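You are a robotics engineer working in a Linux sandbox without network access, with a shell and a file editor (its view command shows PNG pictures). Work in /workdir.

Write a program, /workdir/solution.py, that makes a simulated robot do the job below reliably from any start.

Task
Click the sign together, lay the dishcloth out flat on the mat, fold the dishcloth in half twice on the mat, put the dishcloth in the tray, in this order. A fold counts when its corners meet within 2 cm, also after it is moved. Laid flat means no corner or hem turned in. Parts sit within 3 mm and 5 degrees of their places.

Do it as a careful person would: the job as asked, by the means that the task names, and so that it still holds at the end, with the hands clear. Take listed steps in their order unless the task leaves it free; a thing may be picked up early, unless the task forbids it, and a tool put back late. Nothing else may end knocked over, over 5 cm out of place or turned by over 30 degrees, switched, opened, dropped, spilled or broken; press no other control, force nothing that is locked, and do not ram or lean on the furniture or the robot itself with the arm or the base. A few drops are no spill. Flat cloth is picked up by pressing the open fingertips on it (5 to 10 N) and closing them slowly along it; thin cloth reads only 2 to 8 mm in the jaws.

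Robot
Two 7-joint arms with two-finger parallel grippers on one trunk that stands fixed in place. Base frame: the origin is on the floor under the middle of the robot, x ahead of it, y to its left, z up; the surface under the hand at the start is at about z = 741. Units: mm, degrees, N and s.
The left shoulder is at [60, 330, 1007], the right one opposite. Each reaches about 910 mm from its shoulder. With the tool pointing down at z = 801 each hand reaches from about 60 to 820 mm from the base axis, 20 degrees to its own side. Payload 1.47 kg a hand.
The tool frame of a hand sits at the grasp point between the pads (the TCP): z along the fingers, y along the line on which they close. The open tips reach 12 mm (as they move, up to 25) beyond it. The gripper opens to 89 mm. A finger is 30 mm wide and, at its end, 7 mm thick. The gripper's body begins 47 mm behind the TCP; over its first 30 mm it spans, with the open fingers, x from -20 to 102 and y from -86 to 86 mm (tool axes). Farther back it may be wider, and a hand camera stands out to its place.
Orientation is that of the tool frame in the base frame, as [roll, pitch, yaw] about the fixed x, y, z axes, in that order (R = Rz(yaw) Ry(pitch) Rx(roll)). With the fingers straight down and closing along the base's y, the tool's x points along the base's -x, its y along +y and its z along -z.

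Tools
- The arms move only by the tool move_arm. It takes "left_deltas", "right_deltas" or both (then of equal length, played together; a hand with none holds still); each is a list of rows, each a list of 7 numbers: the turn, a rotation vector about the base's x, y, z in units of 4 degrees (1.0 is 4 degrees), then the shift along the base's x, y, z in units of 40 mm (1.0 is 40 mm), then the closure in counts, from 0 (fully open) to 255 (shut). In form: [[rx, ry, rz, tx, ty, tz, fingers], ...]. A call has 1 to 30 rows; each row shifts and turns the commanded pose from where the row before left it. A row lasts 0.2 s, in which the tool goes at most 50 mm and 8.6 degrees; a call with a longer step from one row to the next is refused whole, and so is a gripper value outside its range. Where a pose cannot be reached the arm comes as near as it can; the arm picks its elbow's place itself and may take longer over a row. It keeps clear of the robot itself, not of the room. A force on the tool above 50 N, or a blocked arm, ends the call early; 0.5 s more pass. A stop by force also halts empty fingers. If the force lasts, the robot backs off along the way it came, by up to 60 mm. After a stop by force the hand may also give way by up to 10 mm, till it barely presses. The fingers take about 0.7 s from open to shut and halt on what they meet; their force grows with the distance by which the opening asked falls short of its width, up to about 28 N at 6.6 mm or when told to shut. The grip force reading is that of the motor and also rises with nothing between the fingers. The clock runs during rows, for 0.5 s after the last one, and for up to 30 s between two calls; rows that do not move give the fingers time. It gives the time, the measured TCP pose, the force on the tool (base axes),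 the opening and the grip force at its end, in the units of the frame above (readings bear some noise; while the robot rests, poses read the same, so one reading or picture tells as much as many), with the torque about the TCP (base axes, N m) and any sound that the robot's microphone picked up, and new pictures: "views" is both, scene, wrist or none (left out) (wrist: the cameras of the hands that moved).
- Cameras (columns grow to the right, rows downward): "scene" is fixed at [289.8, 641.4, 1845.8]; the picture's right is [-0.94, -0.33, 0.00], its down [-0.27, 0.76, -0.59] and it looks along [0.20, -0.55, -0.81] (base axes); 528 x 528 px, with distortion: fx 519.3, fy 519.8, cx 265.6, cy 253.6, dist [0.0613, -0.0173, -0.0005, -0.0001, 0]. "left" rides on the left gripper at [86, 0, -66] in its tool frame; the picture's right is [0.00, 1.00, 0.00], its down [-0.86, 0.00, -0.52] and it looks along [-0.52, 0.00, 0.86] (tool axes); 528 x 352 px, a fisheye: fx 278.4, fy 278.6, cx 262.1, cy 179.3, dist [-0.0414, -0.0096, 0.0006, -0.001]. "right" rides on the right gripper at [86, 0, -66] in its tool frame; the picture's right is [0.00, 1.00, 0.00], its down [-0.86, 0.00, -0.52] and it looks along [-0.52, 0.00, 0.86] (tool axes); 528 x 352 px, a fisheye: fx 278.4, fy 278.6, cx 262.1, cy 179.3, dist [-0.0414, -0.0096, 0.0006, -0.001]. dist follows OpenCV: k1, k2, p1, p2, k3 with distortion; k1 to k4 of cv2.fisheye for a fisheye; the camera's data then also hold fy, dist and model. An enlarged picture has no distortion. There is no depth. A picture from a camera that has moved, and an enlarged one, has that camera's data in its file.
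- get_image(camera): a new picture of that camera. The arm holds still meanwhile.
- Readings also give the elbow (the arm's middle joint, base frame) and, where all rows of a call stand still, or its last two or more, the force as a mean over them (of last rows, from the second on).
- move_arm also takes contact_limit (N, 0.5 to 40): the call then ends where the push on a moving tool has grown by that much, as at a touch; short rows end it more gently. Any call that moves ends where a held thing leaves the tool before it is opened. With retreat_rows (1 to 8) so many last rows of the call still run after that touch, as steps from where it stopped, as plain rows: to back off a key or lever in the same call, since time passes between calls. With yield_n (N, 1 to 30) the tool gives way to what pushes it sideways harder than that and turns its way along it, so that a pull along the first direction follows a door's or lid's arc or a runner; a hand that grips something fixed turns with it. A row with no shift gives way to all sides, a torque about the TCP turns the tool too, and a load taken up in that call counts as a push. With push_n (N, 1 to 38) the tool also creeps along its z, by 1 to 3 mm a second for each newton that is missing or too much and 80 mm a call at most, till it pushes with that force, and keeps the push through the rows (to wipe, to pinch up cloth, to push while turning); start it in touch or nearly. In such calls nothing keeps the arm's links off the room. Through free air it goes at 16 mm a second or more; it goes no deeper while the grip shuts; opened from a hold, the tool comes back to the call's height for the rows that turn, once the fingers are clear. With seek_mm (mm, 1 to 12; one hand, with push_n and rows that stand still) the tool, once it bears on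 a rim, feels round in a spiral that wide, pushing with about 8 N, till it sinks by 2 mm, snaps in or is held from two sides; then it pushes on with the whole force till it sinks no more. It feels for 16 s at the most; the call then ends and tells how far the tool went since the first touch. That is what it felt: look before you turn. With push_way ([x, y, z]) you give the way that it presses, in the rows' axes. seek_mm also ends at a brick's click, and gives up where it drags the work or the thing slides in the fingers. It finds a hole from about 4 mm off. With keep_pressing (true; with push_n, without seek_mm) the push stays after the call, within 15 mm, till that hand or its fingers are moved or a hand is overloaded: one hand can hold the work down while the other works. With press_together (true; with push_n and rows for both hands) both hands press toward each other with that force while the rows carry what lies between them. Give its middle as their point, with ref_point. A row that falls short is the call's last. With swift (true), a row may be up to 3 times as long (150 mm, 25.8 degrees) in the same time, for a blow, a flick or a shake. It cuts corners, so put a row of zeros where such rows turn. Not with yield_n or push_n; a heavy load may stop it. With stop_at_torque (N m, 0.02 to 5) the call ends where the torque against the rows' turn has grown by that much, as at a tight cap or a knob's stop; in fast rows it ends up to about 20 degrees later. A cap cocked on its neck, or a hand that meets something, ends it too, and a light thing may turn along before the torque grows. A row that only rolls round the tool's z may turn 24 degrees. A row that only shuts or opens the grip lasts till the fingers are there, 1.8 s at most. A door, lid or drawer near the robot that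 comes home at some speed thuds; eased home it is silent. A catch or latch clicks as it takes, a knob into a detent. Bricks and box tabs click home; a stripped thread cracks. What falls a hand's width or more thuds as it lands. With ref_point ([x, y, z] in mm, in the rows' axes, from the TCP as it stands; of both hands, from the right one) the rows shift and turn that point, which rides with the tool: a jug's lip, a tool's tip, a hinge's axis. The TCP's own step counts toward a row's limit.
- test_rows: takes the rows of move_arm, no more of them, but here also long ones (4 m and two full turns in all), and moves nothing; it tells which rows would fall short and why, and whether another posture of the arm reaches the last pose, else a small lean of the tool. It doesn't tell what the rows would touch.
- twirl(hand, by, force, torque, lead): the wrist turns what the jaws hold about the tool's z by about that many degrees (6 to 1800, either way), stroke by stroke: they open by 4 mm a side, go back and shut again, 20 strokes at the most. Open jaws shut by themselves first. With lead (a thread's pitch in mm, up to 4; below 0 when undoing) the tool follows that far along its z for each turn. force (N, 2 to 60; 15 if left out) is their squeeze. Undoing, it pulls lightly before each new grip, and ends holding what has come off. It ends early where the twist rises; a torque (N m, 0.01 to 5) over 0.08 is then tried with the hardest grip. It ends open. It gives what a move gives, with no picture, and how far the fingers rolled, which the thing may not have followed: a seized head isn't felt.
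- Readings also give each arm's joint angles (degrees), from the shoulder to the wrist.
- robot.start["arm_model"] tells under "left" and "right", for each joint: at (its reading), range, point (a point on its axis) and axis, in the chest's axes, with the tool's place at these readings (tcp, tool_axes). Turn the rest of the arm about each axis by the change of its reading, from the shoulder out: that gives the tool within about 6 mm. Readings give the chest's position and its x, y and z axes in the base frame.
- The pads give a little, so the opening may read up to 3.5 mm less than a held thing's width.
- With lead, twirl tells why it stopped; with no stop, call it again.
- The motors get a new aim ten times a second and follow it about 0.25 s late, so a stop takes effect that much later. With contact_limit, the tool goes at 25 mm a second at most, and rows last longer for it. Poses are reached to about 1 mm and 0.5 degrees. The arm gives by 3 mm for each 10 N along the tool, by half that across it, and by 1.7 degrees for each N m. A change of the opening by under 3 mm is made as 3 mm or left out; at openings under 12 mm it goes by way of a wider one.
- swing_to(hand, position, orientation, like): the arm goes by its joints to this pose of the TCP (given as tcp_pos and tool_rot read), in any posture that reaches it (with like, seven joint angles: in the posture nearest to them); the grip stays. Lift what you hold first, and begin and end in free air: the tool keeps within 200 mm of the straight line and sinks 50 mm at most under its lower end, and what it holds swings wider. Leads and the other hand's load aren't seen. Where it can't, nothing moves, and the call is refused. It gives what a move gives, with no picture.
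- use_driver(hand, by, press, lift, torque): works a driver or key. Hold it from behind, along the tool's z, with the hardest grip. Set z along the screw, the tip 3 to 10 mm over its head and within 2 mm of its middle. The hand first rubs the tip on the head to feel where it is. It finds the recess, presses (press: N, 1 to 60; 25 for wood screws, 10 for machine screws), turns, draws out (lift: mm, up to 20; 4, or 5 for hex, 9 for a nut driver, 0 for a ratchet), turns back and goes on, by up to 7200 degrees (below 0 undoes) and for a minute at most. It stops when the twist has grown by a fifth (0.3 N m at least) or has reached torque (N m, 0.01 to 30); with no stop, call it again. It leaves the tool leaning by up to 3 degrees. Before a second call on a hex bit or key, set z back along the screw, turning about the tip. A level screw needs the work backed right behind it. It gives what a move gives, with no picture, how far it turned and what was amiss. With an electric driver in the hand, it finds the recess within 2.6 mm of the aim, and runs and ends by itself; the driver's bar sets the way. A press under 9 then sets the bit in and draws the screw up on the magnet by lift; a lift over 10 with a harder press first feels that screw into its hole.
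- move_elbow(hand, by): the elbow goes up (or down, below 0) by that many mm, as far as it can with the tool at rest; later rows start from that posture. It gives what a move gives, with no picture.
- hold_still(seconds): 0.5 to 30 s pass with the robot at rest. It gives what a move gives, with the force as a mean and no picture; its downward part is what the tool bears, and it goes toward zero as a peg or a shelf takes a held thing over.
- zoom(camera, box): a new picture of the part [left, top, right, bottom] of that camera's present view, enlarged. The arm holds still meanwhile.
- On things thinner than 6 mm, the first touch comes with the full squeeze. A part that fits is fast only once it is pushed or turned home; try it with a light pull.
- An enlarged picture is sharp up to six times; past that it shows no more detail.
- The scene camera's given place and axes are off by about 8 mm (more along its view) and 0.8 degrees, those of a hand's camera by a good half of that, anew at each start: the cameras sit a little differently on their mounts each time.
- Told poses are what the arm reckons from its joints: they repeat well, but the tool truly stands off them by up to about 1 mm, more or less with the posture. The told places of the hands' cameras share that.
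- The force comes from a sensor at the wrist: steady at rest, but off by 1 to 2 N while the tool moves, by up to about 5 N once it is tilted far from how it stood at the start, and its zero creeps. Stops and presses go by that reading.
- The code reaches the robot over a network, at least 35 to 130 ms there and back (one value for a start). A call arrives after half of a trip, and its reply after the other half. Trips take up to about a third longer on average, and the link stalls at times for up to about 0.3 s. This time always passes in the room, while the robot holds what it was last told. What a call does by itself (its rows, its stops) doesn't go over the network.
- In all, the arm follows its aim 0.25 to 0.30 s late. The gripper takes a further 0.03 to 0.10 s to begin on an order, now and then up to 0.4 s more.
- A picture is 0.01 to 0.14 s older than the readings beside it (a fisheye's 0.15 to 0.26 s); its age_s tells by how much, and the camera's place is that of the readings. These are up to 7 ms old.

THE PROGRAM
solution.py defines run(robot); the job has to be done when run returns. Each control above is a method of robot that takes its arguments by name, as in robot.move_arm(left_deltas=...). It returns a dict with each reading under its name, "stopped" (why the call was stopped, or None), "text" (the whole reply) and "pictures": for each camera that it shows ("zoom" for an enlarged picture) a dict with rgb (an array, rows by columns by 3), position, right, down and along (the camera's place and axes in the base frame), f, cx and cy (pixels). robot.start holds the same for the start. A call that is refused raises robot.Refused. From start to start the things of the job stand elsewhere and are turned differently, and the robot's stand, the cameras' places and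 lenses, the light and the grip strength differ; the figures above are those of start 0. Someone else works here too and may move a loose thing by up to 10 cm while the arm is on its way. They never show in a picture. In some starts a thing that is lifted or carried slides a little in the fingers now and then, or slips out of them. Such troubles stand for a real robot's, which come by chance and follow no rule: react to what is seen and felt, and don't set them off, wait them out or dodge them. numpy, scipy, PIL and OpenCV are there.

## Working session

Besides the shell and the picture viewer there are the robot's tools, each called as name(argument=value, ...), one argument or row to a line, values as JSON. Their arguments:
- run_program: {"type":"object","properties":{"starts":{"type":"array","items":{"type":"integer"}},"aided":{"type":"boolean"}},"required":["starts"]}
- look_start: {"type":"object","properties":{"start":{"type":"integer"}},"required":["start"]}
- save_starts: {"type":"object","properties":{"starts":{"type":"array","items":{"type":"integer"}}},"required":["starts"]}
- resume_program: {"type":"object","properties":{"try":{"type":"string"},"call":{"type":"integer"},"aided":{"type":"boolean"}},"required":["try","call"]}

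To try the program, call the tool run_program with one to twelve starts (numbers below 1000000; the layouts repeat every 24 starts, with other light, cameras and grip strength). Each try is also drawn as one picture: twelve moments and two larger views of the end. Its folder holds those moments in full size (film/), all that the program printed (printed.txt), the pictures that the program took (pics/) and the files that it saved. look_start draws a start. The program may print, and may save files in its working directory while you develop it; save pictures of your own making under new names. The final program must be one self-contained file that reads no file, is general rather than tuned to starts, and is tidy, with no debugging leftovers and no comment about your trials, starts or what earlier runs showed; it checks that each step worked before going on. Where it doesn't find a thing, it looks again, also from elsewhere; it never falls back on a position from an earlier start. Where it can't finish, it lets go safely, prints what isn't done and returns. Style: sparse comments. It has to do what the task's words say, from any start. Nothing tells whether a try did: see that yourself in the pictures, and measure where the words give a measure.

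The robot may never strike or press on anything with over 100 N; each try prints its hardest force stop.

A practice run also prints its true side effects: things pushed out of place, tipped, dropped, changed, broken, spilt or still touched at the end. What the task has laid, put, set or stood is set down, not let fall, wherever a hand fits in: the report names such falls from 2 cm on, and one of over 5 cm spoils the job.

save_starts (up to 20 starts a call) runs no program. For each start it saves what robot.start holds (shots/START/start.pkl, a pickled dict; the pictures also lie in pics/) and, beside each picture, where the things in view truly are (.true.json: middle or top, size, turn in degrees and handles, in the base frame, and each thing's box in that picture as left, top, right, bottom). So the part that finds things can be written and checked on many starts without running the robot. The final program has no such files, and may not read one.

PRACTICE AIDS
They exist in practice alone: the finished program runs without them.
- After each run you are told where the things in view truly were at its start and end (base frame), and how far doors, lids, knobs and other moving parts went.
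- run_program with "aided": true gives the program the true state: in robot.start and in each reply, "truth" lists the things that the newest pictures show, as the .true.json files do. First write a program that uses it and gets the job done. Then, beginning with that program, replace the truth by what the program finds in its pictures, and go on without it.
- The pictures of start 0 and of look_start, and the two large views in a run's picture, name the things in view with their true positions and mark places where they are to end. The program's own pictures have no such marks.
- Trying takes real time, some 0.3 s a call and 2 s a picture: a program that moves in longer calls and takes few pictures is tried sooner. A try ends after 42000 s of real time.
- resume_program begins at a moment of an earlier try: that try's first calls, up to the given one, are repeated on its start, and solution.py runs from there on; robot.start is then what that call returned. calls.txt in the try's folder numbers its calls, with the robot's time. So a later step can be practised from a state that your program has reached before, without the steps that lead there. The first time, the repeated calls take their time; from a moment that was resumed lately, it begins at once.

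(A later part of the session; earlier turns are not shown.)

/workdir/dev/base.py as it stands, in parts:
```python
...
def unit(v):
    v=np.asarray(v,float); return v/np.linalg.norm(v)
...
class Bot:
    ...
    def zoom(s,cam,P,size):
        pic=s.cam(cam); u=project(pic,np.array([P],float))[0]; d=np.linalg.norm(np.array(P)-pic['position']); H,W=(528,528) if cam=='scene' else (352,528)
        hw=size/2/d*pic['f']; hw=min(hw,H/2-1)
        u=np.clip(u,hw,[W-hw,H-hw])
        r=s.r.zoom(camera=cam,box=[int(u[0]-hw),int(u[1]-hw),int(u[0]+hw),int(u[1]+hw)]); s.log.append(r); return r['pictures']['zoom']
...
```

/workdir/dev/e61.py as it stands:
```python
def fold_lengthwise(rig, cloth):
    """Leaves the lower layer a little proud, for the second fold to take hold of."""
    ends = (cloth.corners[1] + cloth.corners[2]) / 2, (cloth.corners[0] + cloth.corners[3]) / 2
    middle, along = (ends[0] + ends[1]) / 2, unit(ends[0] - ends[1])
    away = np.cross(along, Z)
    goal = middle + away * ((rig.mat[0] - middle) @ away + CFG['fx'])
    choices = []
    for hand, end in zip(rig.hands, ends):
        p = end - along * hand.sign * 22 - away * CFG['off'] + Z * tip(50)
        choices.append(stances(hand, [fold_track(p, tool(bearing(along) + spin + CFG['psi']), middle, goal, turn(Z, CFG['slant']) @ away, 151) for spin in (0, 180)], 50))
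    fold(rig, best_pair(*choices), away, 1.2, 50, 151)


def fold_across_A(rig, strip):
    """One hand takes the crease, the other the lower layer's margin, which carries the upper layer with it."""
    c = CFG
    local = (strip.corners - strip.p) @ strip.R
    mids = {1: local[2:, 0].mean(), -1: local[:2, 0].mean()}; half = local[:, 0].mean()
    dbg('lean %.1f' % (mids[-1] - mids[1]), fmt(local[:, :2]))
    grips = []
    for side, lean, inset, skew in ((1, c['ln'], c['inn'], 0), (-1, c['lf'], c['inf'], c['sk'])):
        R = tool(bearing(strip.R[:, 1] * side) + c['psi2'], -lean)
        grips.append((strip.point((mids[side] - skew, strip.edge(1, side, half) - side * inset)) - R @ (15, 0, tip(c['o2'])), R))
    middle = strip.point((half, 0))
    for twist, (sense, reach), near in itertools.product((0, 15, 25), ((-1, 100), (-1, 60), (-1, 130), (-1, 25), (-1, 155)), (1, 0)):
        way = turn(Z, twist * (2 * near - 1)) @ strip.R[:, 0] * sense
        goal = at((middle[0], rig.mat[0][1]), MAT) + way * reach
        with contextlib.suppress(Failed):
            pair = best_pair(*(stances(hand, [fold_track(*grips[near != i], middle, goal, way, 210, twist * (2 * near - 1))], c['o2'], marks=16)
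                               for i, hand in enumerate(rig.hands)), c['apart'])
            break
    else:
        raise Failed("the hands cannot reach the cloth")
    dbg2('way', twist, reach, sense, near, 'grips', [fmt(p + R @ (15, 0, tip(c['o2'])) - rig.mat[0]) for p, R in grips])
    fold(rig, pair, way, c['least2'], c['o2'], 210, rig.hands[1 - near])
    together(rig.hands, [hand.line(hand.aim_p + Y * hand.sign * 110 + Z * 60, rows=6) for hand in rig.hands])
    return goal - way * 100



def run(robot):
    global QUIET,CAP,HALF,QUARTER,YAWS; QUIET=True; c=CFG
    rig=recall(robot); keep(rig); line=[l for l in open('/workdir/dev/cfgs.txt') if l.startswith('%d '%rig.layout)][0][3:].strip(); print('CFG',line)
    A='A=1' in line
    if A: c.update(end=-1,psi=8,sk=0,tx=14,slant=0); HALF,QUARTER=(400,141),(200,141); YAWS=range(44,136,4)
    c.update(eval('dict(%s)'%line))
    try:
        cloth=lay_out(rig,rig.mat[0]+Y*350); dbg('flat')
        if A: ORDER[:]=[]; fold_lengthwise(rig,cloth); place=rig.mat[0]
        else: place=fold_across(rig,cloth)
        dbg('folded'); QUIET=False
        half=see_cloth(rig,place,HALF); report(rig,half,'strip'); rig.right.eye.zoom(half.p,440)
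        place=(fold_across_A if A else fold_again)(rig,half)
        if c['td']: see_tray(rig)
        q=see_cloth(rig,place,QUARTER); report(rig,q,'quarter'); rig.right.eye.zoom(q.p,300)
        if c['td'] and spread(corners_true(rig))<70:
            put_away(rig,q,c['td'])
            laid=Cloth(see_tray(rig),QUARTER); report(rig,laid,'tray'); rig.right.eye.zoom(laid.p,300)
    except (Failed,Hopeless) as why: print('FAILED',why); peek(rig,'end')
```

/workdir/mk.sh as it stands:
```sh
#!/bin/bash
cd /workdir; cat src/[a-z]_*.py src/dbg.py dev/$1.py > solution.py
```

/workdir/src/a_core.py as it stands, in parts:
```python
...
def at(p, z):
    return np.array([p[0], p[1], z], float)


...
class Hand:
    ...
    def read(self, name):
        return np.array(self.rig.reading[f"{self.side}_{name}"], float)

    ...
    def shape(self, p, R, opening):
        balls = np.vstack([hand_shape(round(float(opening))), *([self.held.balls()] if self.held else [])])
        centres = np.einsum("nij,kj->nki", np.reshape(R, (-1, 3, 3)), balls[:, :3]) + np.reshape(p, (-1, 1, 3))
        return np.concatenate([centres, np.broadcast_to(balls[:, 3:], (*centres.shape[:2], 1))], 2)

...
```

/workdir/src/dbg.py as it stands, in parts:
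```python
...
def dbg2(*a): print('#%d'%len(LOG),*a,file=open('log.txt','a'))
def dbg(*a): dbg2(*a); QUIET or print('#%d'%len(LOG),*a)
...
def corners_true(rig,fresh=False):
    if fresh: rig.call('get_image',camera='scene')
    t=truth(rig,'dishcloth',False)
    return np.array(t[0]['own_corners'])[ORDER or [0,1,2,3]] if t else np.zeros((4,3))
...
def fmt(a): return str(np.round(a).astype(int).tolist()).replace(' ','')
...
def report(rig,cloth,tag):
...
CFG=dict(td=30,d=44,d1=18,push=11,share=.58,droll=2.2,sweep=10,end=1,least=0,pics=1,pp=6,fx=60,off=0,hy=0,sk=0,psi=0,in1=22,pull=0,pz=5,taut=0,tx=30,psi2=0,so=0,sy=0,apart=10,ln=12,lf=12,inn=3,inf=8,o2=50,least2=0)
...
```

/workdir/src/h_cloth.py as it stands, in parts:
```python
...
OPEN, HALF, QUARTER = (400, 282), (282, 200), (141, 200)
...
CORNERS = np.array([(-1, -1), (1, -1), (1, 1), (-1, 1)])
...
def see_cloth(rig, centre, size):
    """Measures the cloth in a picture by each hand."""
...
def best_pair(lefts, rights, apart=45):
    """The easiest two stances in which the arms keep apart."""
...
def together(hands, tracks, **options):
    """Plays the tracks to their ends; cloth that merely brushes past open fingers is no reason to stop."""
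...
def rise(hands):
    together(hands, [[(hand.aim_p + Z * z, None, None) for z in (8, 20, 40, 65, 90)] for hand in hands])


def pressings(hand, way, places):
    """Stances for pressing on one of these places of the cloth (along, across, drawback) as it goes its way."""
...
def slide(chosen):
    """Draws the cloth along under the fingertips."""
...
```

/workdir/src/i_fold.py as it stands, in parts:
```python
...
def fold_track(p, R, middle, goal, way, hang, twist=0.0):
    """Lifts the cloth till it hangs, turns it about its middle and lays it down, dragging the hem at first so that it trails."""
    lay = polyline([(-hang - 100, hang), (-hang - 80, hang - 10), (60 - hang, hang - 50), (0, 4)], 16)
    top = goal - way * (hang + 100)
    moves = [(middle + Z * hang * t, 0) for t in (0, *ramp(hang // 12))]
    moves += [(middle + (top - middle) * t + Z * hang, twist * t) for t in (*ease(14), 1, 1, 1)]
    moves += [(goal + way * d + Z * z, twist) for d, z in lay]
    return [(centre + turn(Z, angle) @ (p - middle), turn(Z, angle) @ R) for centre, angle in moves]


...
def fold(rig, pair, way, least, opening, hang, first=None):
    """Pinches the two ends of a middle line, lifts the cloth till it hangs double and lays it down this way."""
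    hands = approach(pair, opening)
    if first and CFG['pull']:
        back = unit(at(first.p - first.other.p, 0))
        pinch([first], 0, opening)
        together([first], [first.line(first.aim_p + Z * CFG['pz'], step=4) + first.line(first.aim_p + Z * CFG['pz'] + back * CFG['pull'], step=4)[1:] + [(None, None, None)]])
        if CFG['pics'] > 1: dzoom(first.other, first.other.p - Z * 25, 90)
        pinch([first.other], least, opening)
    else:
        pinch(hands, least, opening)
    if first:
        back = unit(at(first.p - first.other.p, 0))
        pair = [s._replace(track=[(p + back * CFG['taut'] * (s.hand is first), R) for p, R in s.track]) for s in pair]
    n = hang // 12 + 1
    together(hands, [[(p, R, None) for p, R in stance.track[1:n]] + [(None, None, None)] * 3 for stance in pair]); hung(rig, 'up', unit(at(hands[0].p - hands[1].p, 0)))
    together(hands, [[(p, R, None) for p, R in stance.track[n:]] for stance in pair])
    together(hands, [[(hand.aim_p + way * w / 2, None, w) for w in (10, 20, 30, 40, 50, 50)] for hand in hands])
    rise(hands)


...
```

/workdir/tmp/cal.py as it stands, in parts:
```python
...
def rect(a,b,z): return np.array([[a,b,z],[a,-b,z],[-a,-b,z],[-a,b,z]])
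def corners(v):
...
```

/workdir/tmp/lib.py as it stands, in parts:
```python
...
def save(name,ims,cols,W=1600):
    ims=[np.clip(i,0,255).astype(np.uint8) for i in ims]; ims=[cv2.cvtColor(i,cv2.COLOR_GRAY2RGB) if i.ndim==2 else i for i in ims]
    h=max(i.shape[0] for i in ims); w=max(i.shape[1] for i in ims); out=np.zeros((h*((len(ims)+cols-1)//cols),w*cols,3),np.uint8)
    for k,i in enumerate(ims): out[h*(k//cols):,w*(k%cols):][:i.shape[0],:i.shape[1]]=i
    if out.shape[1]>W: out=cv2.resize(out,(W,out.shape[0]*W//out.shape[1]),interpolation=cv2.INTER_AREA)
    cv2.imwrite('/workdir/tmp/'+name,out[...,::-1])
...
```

View /workdir/tmp/a.png

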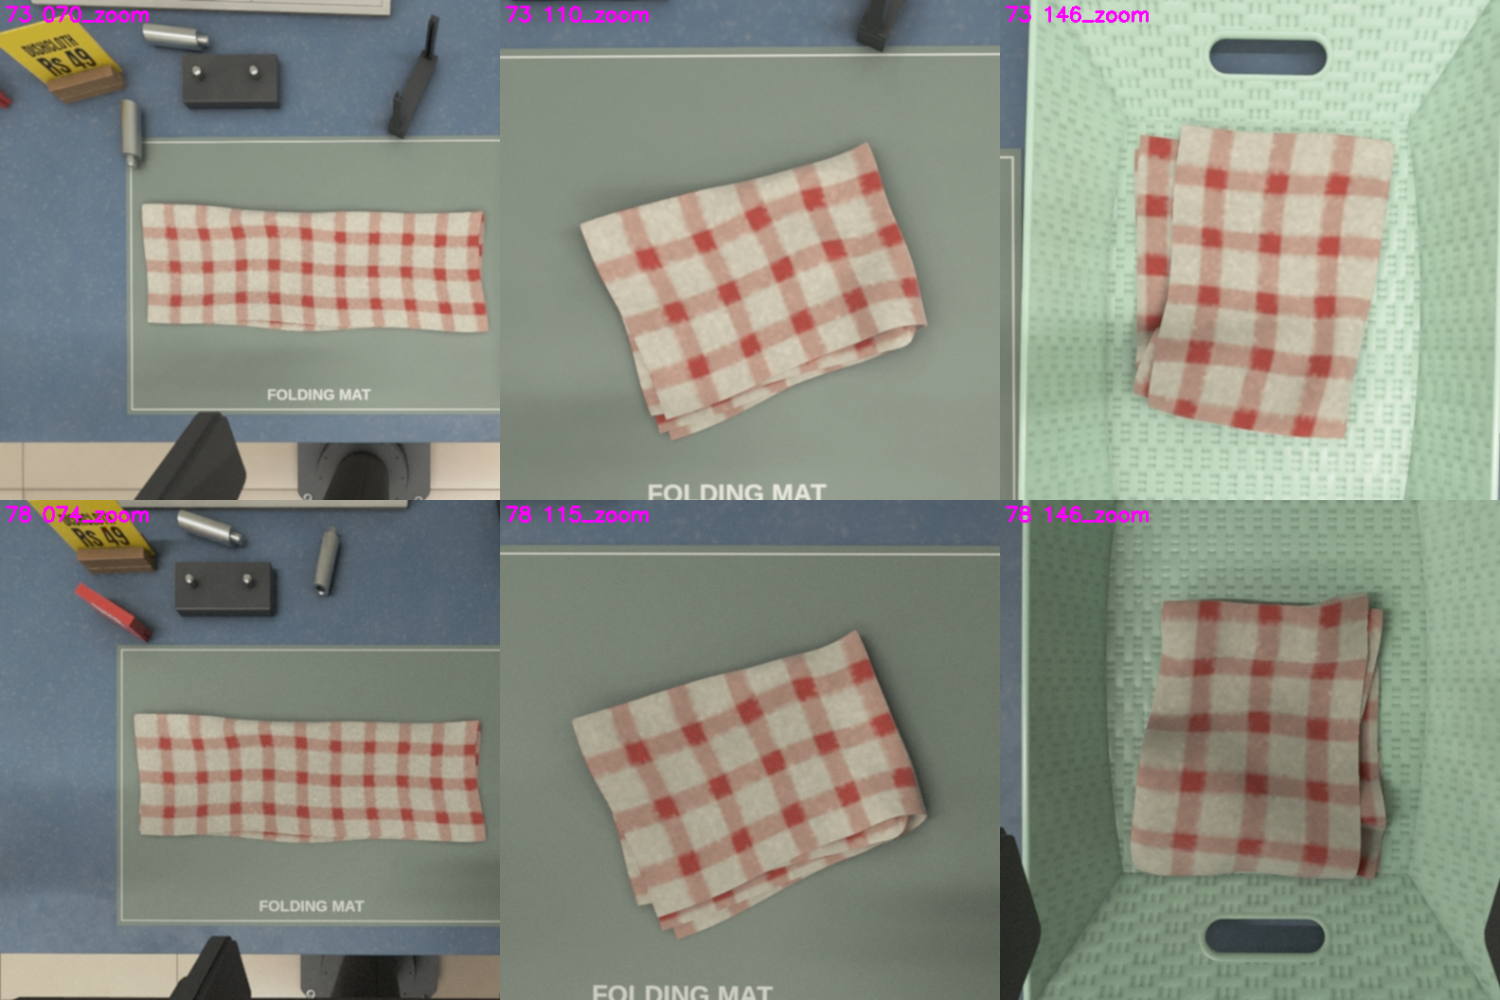

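```bash
cd /workdir && ls runs/115_start82/film | tail -5; python3 - <<'P'
exec(open('/workdir/tmp/lib.py').read())
ims=[]
for n in (82,75):
    fs=sorted(glob.glob(f'runs/115_start{n}/film/*.png'))
    for f in fs[-2:]: ims.append(cv2.imread(f)[...,::-1])
print([i.shape for i in ims])
save('a.png',ims,2,1300)
P
```

```text
07_65s.png
08_70s.png
09_80s.png
10_86s.png
11_88s.png
[(400, 640, 3), (400, 640, 3), (400, 640, 3), (400, 640, 3)]
```

View /workdir/tmp/a.png

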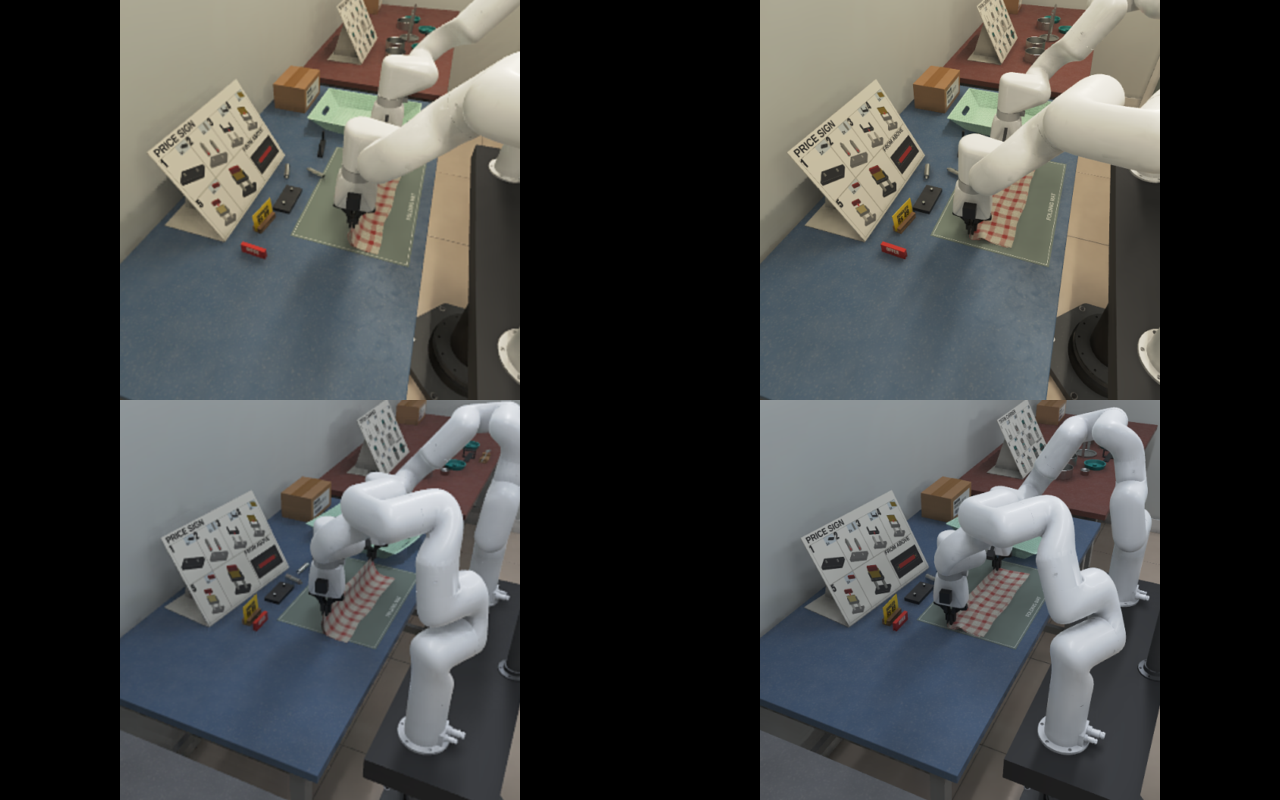

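```bash
cd /workdir; python3 - <<'P'
import glob,re,numpy as np
for d in sorted(glob.glob('runs/11[1-5]_*')):
    L=open(d+'/log.txt').read().split('\n'); cfg=open(d+'/printed.txt').readline().strip()
    op=[l for l in L if re.match(r'#\d+ open \[\[',l)]
    if not op: continue
    C=np.array(eval(op[-1].split(' ',2)[2]),float)[:,:2]
    a=(C[1]-C[0]+C[2]-C[3])/2; b=(C[3]-C[0]+C[2]-C[1])/2
    if np.hypot(*a)>np.hypot(*b): a,b=b,a
    a*=np.sign(a[0]); b*=np.sign(b[1])
    sh=np.degrees(np.arcsin(a@b/np.hypot(*a)/np.hypot(*b)))
    up=[l for l in L if ' up ' in l]; st=[l for l in L if 'top-bottom' in l]
    print(d[5:8],d[-2:],'flat shear %.1f'%sh,np.hypot(*a).round(),np.hypot(*b).round(),up[0].split(' up ')[1][:16] if up else '',st[0].split('bottom')[1] if st else '',re.findall(r'psi=-?\d+',cfg))
P
```

```text
111 73 flat shear 1.1 279.0 401.0 [-5,-2] [-1,4] [  [-6,0] [-1,3] ['psi=8']
111 75 flat shear 0.4 280.0 401.0 [-15,-5] [-8,4]   [-15,-4] [-7,7] ['psi=-8']
111 76 flat shear 0.2 280.0 395.0 [-4,-2] [4,4] [2  [-5,0] [4,4] ['psi=8']
111 77 flat shear 0.7 281.0 403.0 [-6,0] [-4,3] [2  [-7,3] [-5,5] ['psi=0']
111 78 flat shear 0.8 281.0 402.0 [-2,-2] [-1,4] [  [-3,0] [0,4] ['psi=8']
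111 79 flat shear 0.3 279.0 399.0 [-12,-1] [-6,1]   [-11,4] [-4,6] ['psi=-8']
111 82 flat shear 0.4 280.0 402.0 [-14,0] [-7,4] [  [-12,4] [-8,8] ['psi=-8']
111 83 flat shear 0.2 281.0 398.0 [-7,-1] [-2,4] [  [-7,1] [-2,7] ['psi=0']
112 72 flat shear 0.6 280.0 399.0 [-3,-1] [2,3] [2  [-5,0] [0,3] []
112 73 flat shear 1.0 279.0 401.0 [-3,-2] [-1,3] [  [-5,0] [0,3] []
112 74 flat shear 0.4 278.0 401.0 [-2,-2] [3,3] [2  [-4,-2] [0,4] []
112 75 flat shear 0.5 281.0 401.0 [-3,-2] [2,4] [2  [-3,0] [1,4] []
112 76 flat shear -0.0 280.0 394.0 [-2,-2] [4,5] [2  [-3,0] [5,4] []
112 77 flat shear 0.6 280.0 402.0 [-4,-2] [2,3] [2  [-4,0] [1,3] []
112 78 flat shear 0.5 280.0 402.0 [-3,-1] [-1,5] [  [-4,0] [-1,4] []
112 79 flat shear 0.0 279.0 398.0 [-3,-1] [5,4] [2  [-4,1] [6,3] []
112 80 flat shear 0.8 279.0 398.0 [-3,-2] [1,2] [2  [-4,0] [2,1] []
112 82 flat shear 0.5 280.0 402.0 [-2,-1] [-1,3] [  [-2,0] [-1,3] []
112 83 flat shear 0.4 281.0 397.0 [-4,-2] [4,3] [2  [-5,-1] [5,2] []
113 72 flat shear 0.7 281.0 398.0 [-26,23] [8,-4]   [16,54] [0,17] ['psi=8']
113 75 flat shear 0.6 280.0 401.0 [0,1] [-3,-6] [2  [1,2] [4,-3] ['psi=0']
113 77 flat shear 0.6 280.0 403.0 [-2,2] [-2,-6] [  [1,2] [3,-3] ['psi=0']
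113 78 flat shear 0.7 280.0 402.0 [-5,1] [-2,-6] [  [-5,2] [-3,-9] ['psi=-8']
113 79 flat shear 0.3 280.0 399.0 [4,0] [9,-7] [2.  [8,-3] [11,1] ['psi=8']
113 80 flat shear 0.9 279.0 398.0 [-1,0] [6,-9] [2  [1,1] [5,-6] ['psi=0']
113 81 flat shear 0.7 276.0 396.0 [-4,6] [-3,-8] [  [2,8] [4,-3] ['psi=0']
113 82 flat shear 0.4 279.0 402.0 [1,0] [-2,-6] [2  [0,1] [3,-3] ['psi=0']
114 72 flat shear 0.7 280.0 398.0 [-1,0] [-4,-7] [  [2,2] [4,-4] []
114 73 flat shear 1.1 280.0 401.0 [-4,-1] [-1,2] [  [-5,0] [-1,2] []
114 74 flat shear 0.4 279.0 401.0 [-3,-2] [0,4] [2  [-4,-1] [-1,5] []
114 75 flat shear 0.4 279.0 401.0 [0,0] [-3,-6] [2  [1,4] [2,-2] []
114 77 flat shear 0.8 280.0 403.0 [-2,2] [-3,-6] [  [2,3] [2,-3] []
114 78 flat shear 0.7 281.0 402.0 [-3,-2] [1,5] [2  [-3,0] [-1,4] []
114 79 flat shear 0.5 280.0 399.0 [1,0] [-2,-7] [2  [1,0] [3,-3] []
114 80 flat shear 0.8 279.0 399.0 [-2,-2] [-1,3] [  [-3,0] [1,1] []
114 82 flat shear 0.4 279.0 401.0 [-2,-1] [-1,5] [  [-3,0] [0,3] []
115 72 flat shear 0.9 280.0 398.0 [-9,-1] [-5,3] [  [-9,3] [-6,7] ['psi=0']
115 73 flat shear 1.0 280.0 401.0 [-4,-2] [-2,4] [  [-4,1] [0,3] []
115 74 flat shear 0.5 278.0 400.0 [-4,-2] [1,5] [2  []
115 75 flat shear 0.4 280.0 402.0 [-3,-2] [2,5] [2  []
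115 77 flat shear 0.6 280.0 402.0 [0,-1] [6,2] [2.  ['psi=14']
115 78 flat shear 0.6 280.0 402.0 [-4,-2] [0,4] [2  [-5,-1] [-3,4] []
115 80 flat shear 0.9 279.0 398.0 [-3,-1] [1,2] [2  [-4,0] [2,2] []
115 82 flat shear 0.4 279.0 402.0 [-4,-2] [3,5] [2  []
```

```bash
cd /workdir && python3 - <<'P'
s=open('src/i_fold.py').read()
s=s.replace("(60 - hang, hang - 50), (0, 4)], 16)","(60 - hang, hang - 50), (-3, 11)], 16)\n    lay = np.vstack([lay, (0, 7)])")
s=s.replace("""    together(hands, [[(p, R, None) for p, R in stance.track[n:]] for stance in pair])
    together(hands, [[(hand.aim_p + way * w / 2, None, w) for w in (10, 20, 30, 40, 50, 50)] for hand in hands])
    rise(hands)
""","""    trace(rig, 'hang', way, first)
    for a, b, tag in ((n, n + 17, 'top'), (n + 17, n + 28, 'mid'), (n + 28, 999, 'end')):
        together(hands, [[(p, R, None) for p, R in stance.track[a:b]] for stance in pair]); trace(rig, tag, way, first)
    together(hands, [[(hand.aim_p + way * w / 2, None, w) for w in (10, 20, 30, 40, 50, 50)] for hand in hands])
    rise(hands); trace(rig, 'free', way, first)
""")
s=s.replace("""    if first:
        back = unit(at(first.p - first.other.p, 0))
        pair = [s._replace(track=[(p + back * CFG['taut'] * (s.hand is first), R) for p, R in s.track]) for s in pair]
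""","""    pair = [s._replace(track=[(p + unit(at(s.hand.p - s.hand.other.p, 0)) * CFG['taut' if first else 'taut1'] / 2 * min(1, i / 6), R) for i, (p, R) in enumerate(s.track)]) for s in pair]
""")
open('src/i_fold.py','w').write(s)
s=open('src/dbg.py').read()
s=s.replace("in1=22,","in1=22,taut1=0,trace=0,")
s+='''def trace(rig,tag,way,second):
    if second or not CFG['trace']: return
    C=corners_true(rig,True); a,b=rig.left.p,rig.right.p; u=unit(at(a-b,0)); d=(C-(a+b)/2)@u
    dbg2(tag,'hem %.1f'%d.mean(),fmt(d)); CFG.setdefault('hems',[]).append(round(d.mean(),1))
'''
open('src/dbg.py','w').write(s)
e=open('dev/e61.py').read()
e=e.replace("along * hand.sign * 22","along * hand.sign * CFG['in1']").replace("YAWS=range(44,136,4)","YAWS=range(-44,136,4)").replace("slant=0)","slant=0,dp=0,trace=1)")
e=e.replace("        place=(fold_across_A","""        dbg('hems',np.array(c.get('hems')),'lean',lean_of(half))
        if c.get('dp'):
            unshear(rig,half,c['dp']); half=see_cloth(rig,place,HALF); report(rig,half,'strip'); rig.right.eye.zoom(half.p,440)
        place=(fold_across_A""")
e=e.replace("def run(robot):",'''def lean_of(strip):
    local = (strip.corners - strip.p) @ strip.R
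    a=unit(local[1]+local[2]-local[0]-local[3]); b=(local[0]+local[1]-local[2]-local[3])/2
    return round(a@b,1)
def unshear(rig,strip,d):
    choices=[]; diag=unit(strip.corners[2]-strip.corners[0])
    for hand,i in zip(rig.hands,(2,0)):
        begin=strip.corners[i]-strip.R[:,:2]@(CORNERS[i]*36)
        choices.append(pressings(hand,np.linspace(at(begin,90),at(begin+diag*hand.sign*d,90),8),[(0,0,0)]))
    slide(best_pair(*choices))
def run(robot):''')
e=e.replace("    dbg('lean %.1f' % (mids[-1] - mids[1]), fmt(local[:, :2]))","    dbg('lean',lean_of(strip))")
open('dev/e61.py','w').write(e)
P
cat > dev/cfgs.txt <<'P'
73 A=1,dp=5
74 A=1,dp=10
78 A=1,dp=18
82 A=1,in1=70,td=0
80 A=1,taut1=-16,td=0
77 A=1,taut1=8,td=0
79 trace=1,td=0
P
./mk.sh e61
```

```text
(no output)
```

run_program(
  starts=[73,74,78,82,80,77,79],
  aided=true,
)

```text
start 73: the program ran to its end; ended at 274 s after 149 calls; force stops 0; side effects: none; picture: runs/116_start73/film.png
truly, at the start (base frame, mm): card frame middle [697.0, -111.0, 769.0], turned 155.0 degrees; offer card middle [720.0, 269.0, 778.0], turned -76.0 degrees; header clip middle [720.0, 394.0, 755.0], turned -136.0 degrees; sign post middle [685.0, 221.0, 750.0], turned -93.0 degrees; sign post middle [765.0, 160.0, 749.0], turned -97.0 degrees; dishcloth middle [477.0, 346.0, 741.0], its own corners [[274.0, 496.0, 736.0], [271.0, 214.0, 738.0], [672.0, 204.0, 741.0], [676.0, 479.0, 741.0]], 100% lying open; mat top [490.0, 0.0, 741.0], turned -90.0 degrees; show tray top [533.0, -393.0, 744.0], turned -91.0 degrees; card block middle [718.0, 269.0, 750.0], turned -76.0 degrees; tray middle [533.0, -393.0, 771.0], turned -91.0 degrees; sign foot middle [715.0, 100.0, 752.0], turned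 -90.0 degrees
truly, at the end (base frame, mm): card frame middle [697.0, -111.0, 769.0], turned 155.0 degrees; offer card middle [720.0, 269.0, 778.0], turned -76.0 degrees; header clip middle [720.0, 394.0, 755.0], turned -136.0 degrees; sign post middle [647.0, 211.0, 750.0], turned -84.0 degrees; sign post middle [765.0, 160.0, 749.0], turned -97.0 degrees; dishcloth middle [572.0, -388.0, 755.0], its own corners [[650.0, -309.0, 747.0], [654.0, -314.0, 748.0], [665.0, -346.0, 747.0], [665.0, -336.0, 749.0]], 25% lying open; mat top [490.0, 0.0, 741.0], turned -90.0 degrees; show tray top [533.0, -393.0, 744.0], turned -91.0 degrees; tray middle [533.0, -393.0, 771.0], turned -91.0 degrees
CFG A=1,dp=5
#61 strip m0.95 a1.00 yaw 90 top-bottom [-6,0] [-1,3]
#62 hems [-0.9 -1.2  0.4 -0.5 -4.5] lean 11.5
#81 strip m0.96 a0.99 yaw 90 top-bottom [-4,0] [-1,3]
#82 lean 6.9
#91 up [[-5,-4],[19,1],[5,-12]] S30 [4.3, 3.1]
#116 quarter m0.99 a1.09 yaw 108 [[-9,-8],[13,8],[3,0]] SPREAD 27
#126 scoop 8.7 6.8
#129 lift [[-7,-1],[30,4],[13,-8]] S39 [6.8]
#132 hang [[-3,3],[32,3],[20,-12]] S36 [5.9]
#148 tray m0.77 a0.91 yaw -8 [[-4,-5],[30,15],[20,14]] SPREAD 40

start 74: the program ran to its end; ended at 221 s after 117 calls; force stops 0; side effects: none; picture: runs/116_start74/film.png
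truly, at the start (base frame, mm): card frame middle [746.0, -218.0, 768.0], turned 42.0 degrees; offer card middle [724.0, 163.0, 778.0], turned -62.0 degrees; header clip middle [749.0, 254.0, 755.0], turned -138.0 degrees; sign post middle [667.0, -189.0, 749.0], turned -68.0 degrees; dishcloth middle [449.0, 237.0, 739.0], its own corners [[273.0, 397.0, 711.0], [276.0, 119.0, 690.0], [634.0, 90.0, 742.0], [655.0, 361.0, 741.0]], 95% lying open; mat top [490.0, -100.0, 741.0], turned -90.0 degrees; show tray top [610.0, -449.0, 744.0], turned -94.0 degrees; card block middle [723.0, 162.0, 750.0], turned -62.0 degrees; sign foot middle [715.0, 0.0, 752.0], turned -90.0 degrees
truly, at the end (base frame, mm): card frame middle [746.0, -218.0, 768.0], turned 42.0 degrees; offer card middle [724.0, 163.0, 778.0], turned -62.0 degrees; header clip middle [749.0, 254.0, 755.0], turned -138.0 degrees; sign post middle [616.0, 197.0, 749.0], turned 124.0 degrees; sign post middle [667.0, -189.0, 749.0], turned -68.0 degrees; dishcloth middle [484.0, -94.0, 746.0], its own corners [[373.0, -43.0, 744.0], [379.0, -23.0, 743.0], [418.0, -9.0, 745.0], [403.0, -23.0, 745.0]], 30% lying open; mat top [490.0, -100.0, 741.0], turned -90.0 degrees; show tray top [610.0, -449.0, 744.0], turned -94.0 degrees; tray middle [610.0, -449.0, 771.0], turned -94.0 degrees; sign foot middle [715.0, 0.0, 752.0], turned -90.0 degrees
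CFG A=1,dp=10
#66 strip m0.94 a0.99 yaw 90 top-bottom [-5,-1] [2,4]
#67 hems [-0.9 -1.5 -0.4 -1.2 -4.4] lean 12.5
#90 strip m0.89 a0.95 yaw 92 top-bottom [-7,-8] [0,5]
#91 lean 5.7
#105 up [[-6,-10],[43,-4],[21,-18]] S59 [3.7, 2.8]
FAILED no camera can be brought over the tray
#117 end [[-119,57,3],[-113,77,2],[-74,91,4],[-89,77,4]] spread 56

start 78: the program ran to its end; ended at 284 s after 150 calls; force stops 0; side effects: none; picture: runs/116_start78/film.png
truly, at the start (base frame, mm): card frame middle [730.0, -184.0, 768.0], turned 11.0 degrees; offer card middle [705.0, 273.0, 778.0], turned -88.0 degrees; header clip middle [632.0, 271.0, 755.0], turned 58.0 degrees; sign post middle [732.0, 163.0, 749.0], turned -108.0 degrees; sign post middle [698.0, 32.0, 749.0], turned -12.0 degrees; dishcloth middle [421.0, 375.0, 740.0], its own corners [[241.0, 553.0, 741.0], [213.0, 275.0, 709.0], [593.0, 205.0, 742.0], [638.0, 483.0, 741.0]], 100% lying open; mat top [440.0, 50.0, 741.0], turned -90.0 degrees; show tray top [475.0, -394.0, 744.0], turned -90.0 degrees; tray middle [475.0, -394.0, 771.0], turned -90.0 degrees; sign foot middle [665.0, 150.0, 752.0], turned -90.0 degrees; card block middle [703.0, 273.0, 750.0], turned -88.0 degrees
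truly, at the end (base frame, mm): card frame middle [730.0, -184.0, 768.0], turned 11.0 degrees; offer card middle [705.0, 273.0, 778.0], turned -88.0 degrees; header clip middle [632.0, 271.0, 755.0], turned 58.0 degrees; sign post middle [732.0, 163.0, 749.0], turned -108.0 degrees; sign post middle [698.0, 32.0, 749.0], turned -12.0 degrees; dishcloth middle [429.0, -394.0, 756.0], its own corners [[352.0, -473.0, 746.0], [353.0, -472.0, 748.0], [346.0, -448.0, 747.0], [337.0, -452.0, 749.0]], 22% lying open; mat top [440.0, 50.0, 741.0], turned -90.0 degrees; show tray top [475.0, -394.0, 744.0], turned -90.0 degrees; tray middle [475.0, -394.0, 771.0], turned -90.0 degrees
CFG A=1,dp=18
#64 strip m0.95 a0.99 yaw 89 top-bottom [-5,1] [0,5]
#65 hems [-0.1 -0.2  0.  -0.4 -2.7] lean 10.9
#85 strip m0.88 a0.94 yaw 90 top-bottom [0,-4] [-1,5]
#86 lean -4.4
#94 up [[8,0],[10,3],[-6,-16]] S25 [3.6, 4.3]
#119 quarter m0.96 a1.03 yaw 104 [[2,-4],[8,5],[-8,-9]] SPREAD 22
#130 scoop 7.1 4.1
#133 lift [[-6,-2],[19,3],[3,-10]] S26 [4.1]
#136 hang [[-2,5],[24,3],[4,-14]] S30 [4.1]
#149 tray m0.64 a0.82 yaw 0 [[-1,1],[24,7],[20,16]] SPREAD 26

start 82: the program ran to its end; ended at 178 s after 96 calls; force stops 0; side effects: none; picture: runs/116_start82/film.png
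truly, at the start (base frame, mm): card frame middle [700.0, -240.0, 768.0], turned -79.0 degrees; offer card middle [743.0, 162.0, 778.0], turned -100.0 degrees; header clip middle [721.0, 269.0, 755.0], turned -3.0 degrees; sign post middle [676.0, -98.0, 750.0], turned -20.0 degrees; sign post middle [767.0, -70.0, 749.0], turned 109.0 degrees; dishcloth middle [461.0, 312.0, 740.0], its own corners [[267.0, 431.0, 698.0], [274.0, 153.0, 736.0], [673.0, 198.0, 741.0], [637.0, 477.0, 741.0]], 100% lying open; mat top [490.0, -50.0, 741.0], turned -90.0 degrees; show tray top [592.0, -472.0, 744.0], turned -91.0 degrees; sign foot middle [715.0, 50.0, 752.0], turned -90.0 degrees
truly, at the end (base frame, mm): card frame middle [700.0, -240.0, 768.0], turned -79.0 degrees; offer card middle [743.0, 162.0, 778.0], turned -100.0 degrees; header clip middle [721.0, 269.0, 755.0], turned -3.0 degrees; sign post middle [676.0, -98.0, 750.0], turned -20.0 degrees; sign post middle [767.0, -70.0, 749.0], turned 109.0 degrees; dishcloth middle [483.0, -77.0, 745.0], its own corners [[375.0, -20.0, 743.0], [382.0, -14.0, 744.0], [404.0, 4.0, 746.0], [393.0, -9.0, 746.0]], 29% lying open; mat top [490.0, -50.0, 741.0], turned -90.0 degrees; show tray top [592.0, -472.0, 744.0], turned -91.0 degrees
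CFG A=1,in1=70,td=0
#62 strip m0.95 a1.00 yaw 89 top-bottom [-4,1] [2,8]
#63 hems [-3.4 -3.2 -2.7 -4.7 -4.1] lean 11.0
#63 lean 11.0
#77 up [[-8,1],[26,6],[9,-7]] S37 [3.9, 3.3]
#95 quarter m0.99 a1.13 yaw 112 [[-9,-3],[27,9],[12,1]] SPREAD 38

start 80: the program ran to its end; ended at 222 s after 117 calls; force stops 0; side effects: none; picture: runs/116_start80/film.png
truly, at the start (base frame, mm): card frame middle [684.0, -127.0, 768.0], turned -114.0 degrees; offer card middle [679.0, 257.0, 778.0], turned -88.0 degrees; header clip middle [702.0, 403.0, 755.0], turned 6.0 degrees; sign post middle [610.0, 261.0, 749.0], turned -27.0 degrees; sign post middle [803.0, -183.0, 749.0], turned 130.0 degrees; dishcloth middle [409.0, 314.0, 740.0], its own corners [[273.0, 526.0, 741.0], [222.0, 265.0, 677.0], [545.0, 121.0, 742.0], [633.0, 347.0, 741.0]], 97% lying open; mat top [440.0, 0.0, 741.0], turned -90.0 degrees; show tray top [522.0, -421.0, 744.0], turned -87.0 degrees; card block middle [677.0, 256.0, 750.0], turned -88.0 degrees; sign foot middle [665.0, 100.0, 752.0], turned -90.0 degrees; tray middle [522.0, -421.0, 771.0], turned -87.0 degrees
truly, at the end (base frame, mm): card frame middle [684.0, -127.0, 768.0], turned -114.0 degrees; offer card middle [679.0, 257.0, 778.0], turned -88.0 degrees; header clip middle [702.0, 403.0, 755.0], turned 6.0 degrees; sign post middle [610.0, 261.0, 749.0], turned -27.0 degrees; sign post middle [803.0, -183.0, 749.0], turned 130.0 degrees; dishcloth middle [426.0, -27.0, 746.0], its own corners [[321.0, 26.0, 743.0], [326.0, 34.0, 744.0], [337.0, 44.0, 745.0], [334.0, 35.0, 746.0]], 28% lying open; mat top [440.0, 0.0, 741.0], turned -90.0 degrees; show tray top [522.0, -421.0, 744.0], turned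 -87.0 degrees
CFG A=1,taut1=-16,td=0
#87 strip m0.92 a0.99 yaw 90 top-bottom [-4,0] [-1,2]
#88 hems [ 0.8  0.   1.   0.1 -0.4] lean 14.3
#88 lean 14.3
#99 up [[-8,-3],[19,1],[10,-11]] S31 [5.2, 3.2]
#116 quarter m0.99 a1.10 yaw 114 [[-8,-5],[14,5],[8,-2]] SPREAD 24

start 77: the program ran to its end; ended at 180 s after 95 calls; force stops 0; side effects: none; picture: runs/116_start77/film.png
truly, at the start (base frame, mm): card frame middle [683.0, -55.0, 768.0], turned -178.0 degrees; offer card middle [697.0, 162.0, 778.0], turned -103.0 degrees; header clip middle [634.0, 251.0, 755.0], turned 95.0 degrees; sign post middle [738.0, -223.0, 749.0], turned 125.0 degrees; sign post middle [677.0, -166.0, 749.0], turned -86.0 degrees; dishcloth middle [400.0, 307.0, 739.0], its own corners [[221.0, 406.0, 675.0], [227.0, 132.0, 738.0], [622.0, 213.0, 741.0], [561.0, 488.0, 741.0]], 100% lying open; mat top [440.0, -50.0, 741.0], turned -90.0 degrees; show tray top [524.0, -487.0, 744.0], turned -81.0 degrees; sign foot middle [665.0, 50.0, 752.0], turned -90.0 degrees; card block middle [696.0, 162.0, 750.0], turned -103.0 degrees; tray middle [524.0, -487.0, 771.0], turned -81.0 degrees
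truly, at the end (base frame, mm): card frame middle [683.0, -55.0, 768.0], turned -178.0 degrees; offer card middle [697.0, 162.0, 778.0], turned -103.0 degrees; header clip middle [634.0, 251.0, 755.0], turned 95.0 degrees; sign post middle [738.0, -223.0, 749.0], turned 125.0 degrees; sign post middle [677.0, -166.0, 749.0], turned -86.0 degrees; dishcloth middle [429.0, -99.0, 745.0], its own corners [[341.0, -19.0, 743.0], [352.0, -12.0, 744.0], [369.0, -1.0, 745.0], [361.0, -7.0, 746.0]], 29% lying open; mat top [440.0, -50.0, 741.0], turned -90.0 degrees; show tray top [524.0, -487.0, 744.0], turned -81.0 degrees
CFG A=1,taut1=8,td=0
#64 strip m0.96 a1.00 yaw 90 top-bottom [-8,0] [2,5]
#65 hems [1.4 1.6 1.1 0.6 2. ] lean 12.6
#65 lean 12.6
#76 up [[-8,-1],[24,4],[13,-6]] S35 [3.1, 5.4]
#94 quarter m0.99 a1.12 yaw 94 [[-12,-6],[18,10],[9,4]] SPREAD 33

start 79: the program ran to its end; ended at 189 s after 96 calls; force stops 0; side effects: none; picture: runs/116_start79/film.png
truly, at the start (base frame, mm): card frame middle [712.0, -244.0, 768.0], turned 175.0 degrees; offer card middle [581.0, 219.0, 778.0], turned -60.0 degrees; header clip middle [592.0, 334.0, 755.0], turned -137.0 degrees; sign post middle [651.0, -147.0, 749.0], turned -98.0 degrees; sign post middle [597.0, -94.0, 749.0], turned 95.0 degrees; dishcloth middle [361.0, 337.0, 739.0], its own corners [[212.0, 542.0, 741.0], [173.0, 276.0, 679.0], [502.0, 141.0, 742.0], [592.0, 407.0, 741.0]], 100% lying open; mat top [390.0, -50.0, 741.0], turned -90.0 degrees; show tray top [499.0, -434.0, 744.0], turned -95.0 degrees; card block middle [579.0, 218.0, 750.0], turned -60.0 degrees; sign foot middle [615.0, 50.0, 752.0], turned -90.0 degrees; leaflet middle [812.0, 90.0, 873.0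], turned -90.0 degrees
truly, at the end (base frame, mm): card frame middle [712.0, -244.0, 768.0], turned 175.0 degrees; offer card middle [581.0, 219.0, 778.0], turned -60.0 degrees; header clip middle [585.0, 335.0, 755.0], turned -144.0 degrees; sign post middle [651.0, -147.0, 749.0], turned -98.0 degrees; sign post middle [597.0, -94.0, 749.0], turned 95.0 degrees; dishcloth middle [385.0, -101.0, 750.0], its own corners [[236.0, -108.0, 745.0], [384.0, -145.0, 742.0], [333.0, 14.0, 742.0], [324.0, 22.0, 743.0]], 36% lying open; mat top [390.0, -50.0, 741.0], turned -90.0 degrees; show tray top [499.0, -434.0, 744.0], turned -95.0 degrees
CFG trace=1,td=0
#67 strip m0.92 a0.97 yaw 0 top-bottom [-1,1] [2,-3]
#68 hems [ 1.3  1.4 -0.1  1.4  1.6] lean 9.8
#78 up [[-99,-25],[-39,-1],[-109,-24]] S179 [2.4, 2.4]
#95 quarter m0.99 a1.42 yaw 5 [[-163,37],[-50,144],[-172,45]] SPREAD 177
```

```bash
cd /workdir; cat > tmp/rect.py <<'P'
exec(open('/workdir/tmp/lib.py').read())
def topview(f,c,w,h,s=2.0,z=744):
    j=json.load(open(f[:-3]+'json')); im=cv2.imread(f)[...,::-1]
    yy,xx=np.meshgrid(c[1]+w/2-np.arange(int(w*s))/s,c[0]+h/2-np.arange(int(h*s))/s)
    Q=(np.dstack([xx,yy,np.full_like(xx,z)])-j['position'])@np.array([j[k] for k in ('right','down','along')]).T
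    u=Q[...,:2]/Q[...,2:]*[j['f'],j.get('fy',j['f'])]+[j['cx'],j['cy']]
    o=cv2.remap(im,np.float32(u[...,0]),np.float32(u[...,1]),cv2.INTER_CUBIC).copy()
    return o
def aim(f,z=744):
    j=json.load(open(f[:-3]+'json')); im=cv2.imread(f); H,W=im.shape[:2]
    d=np.array(j['along'])+np.array(j['right'])*(W/2-j['cx'])/j['f']+np.array(j['down'])*(H/2-j['cy'])/j['f']
    return np.array(j['position'])+d*(z-j['position'][2])/d[2]
def grid(o,s):
    o=o.copy(); o[::int(50*s),:]=o[::int(50*s),:]//2+[0,60,120]; o[:,::int(50*s)]=o[:,::int(50*s)]//2+[0,60,120]; return o
P
python3 - <<'P'
exec(open('/workdir/tmp/rect.py').read())
ims=[]
for n,k in ((77,0),(80,0),(78,0),(78,1)):
    f=sorted(glob.glob(f'runs/116_start{n}/pics/*zoom.png'))[k]; ims.append(grid(topview(f,aim(f),440,180,1.8),1.8))
save('a.png',ims,2,1600)
P
```

```text
(no output)
```

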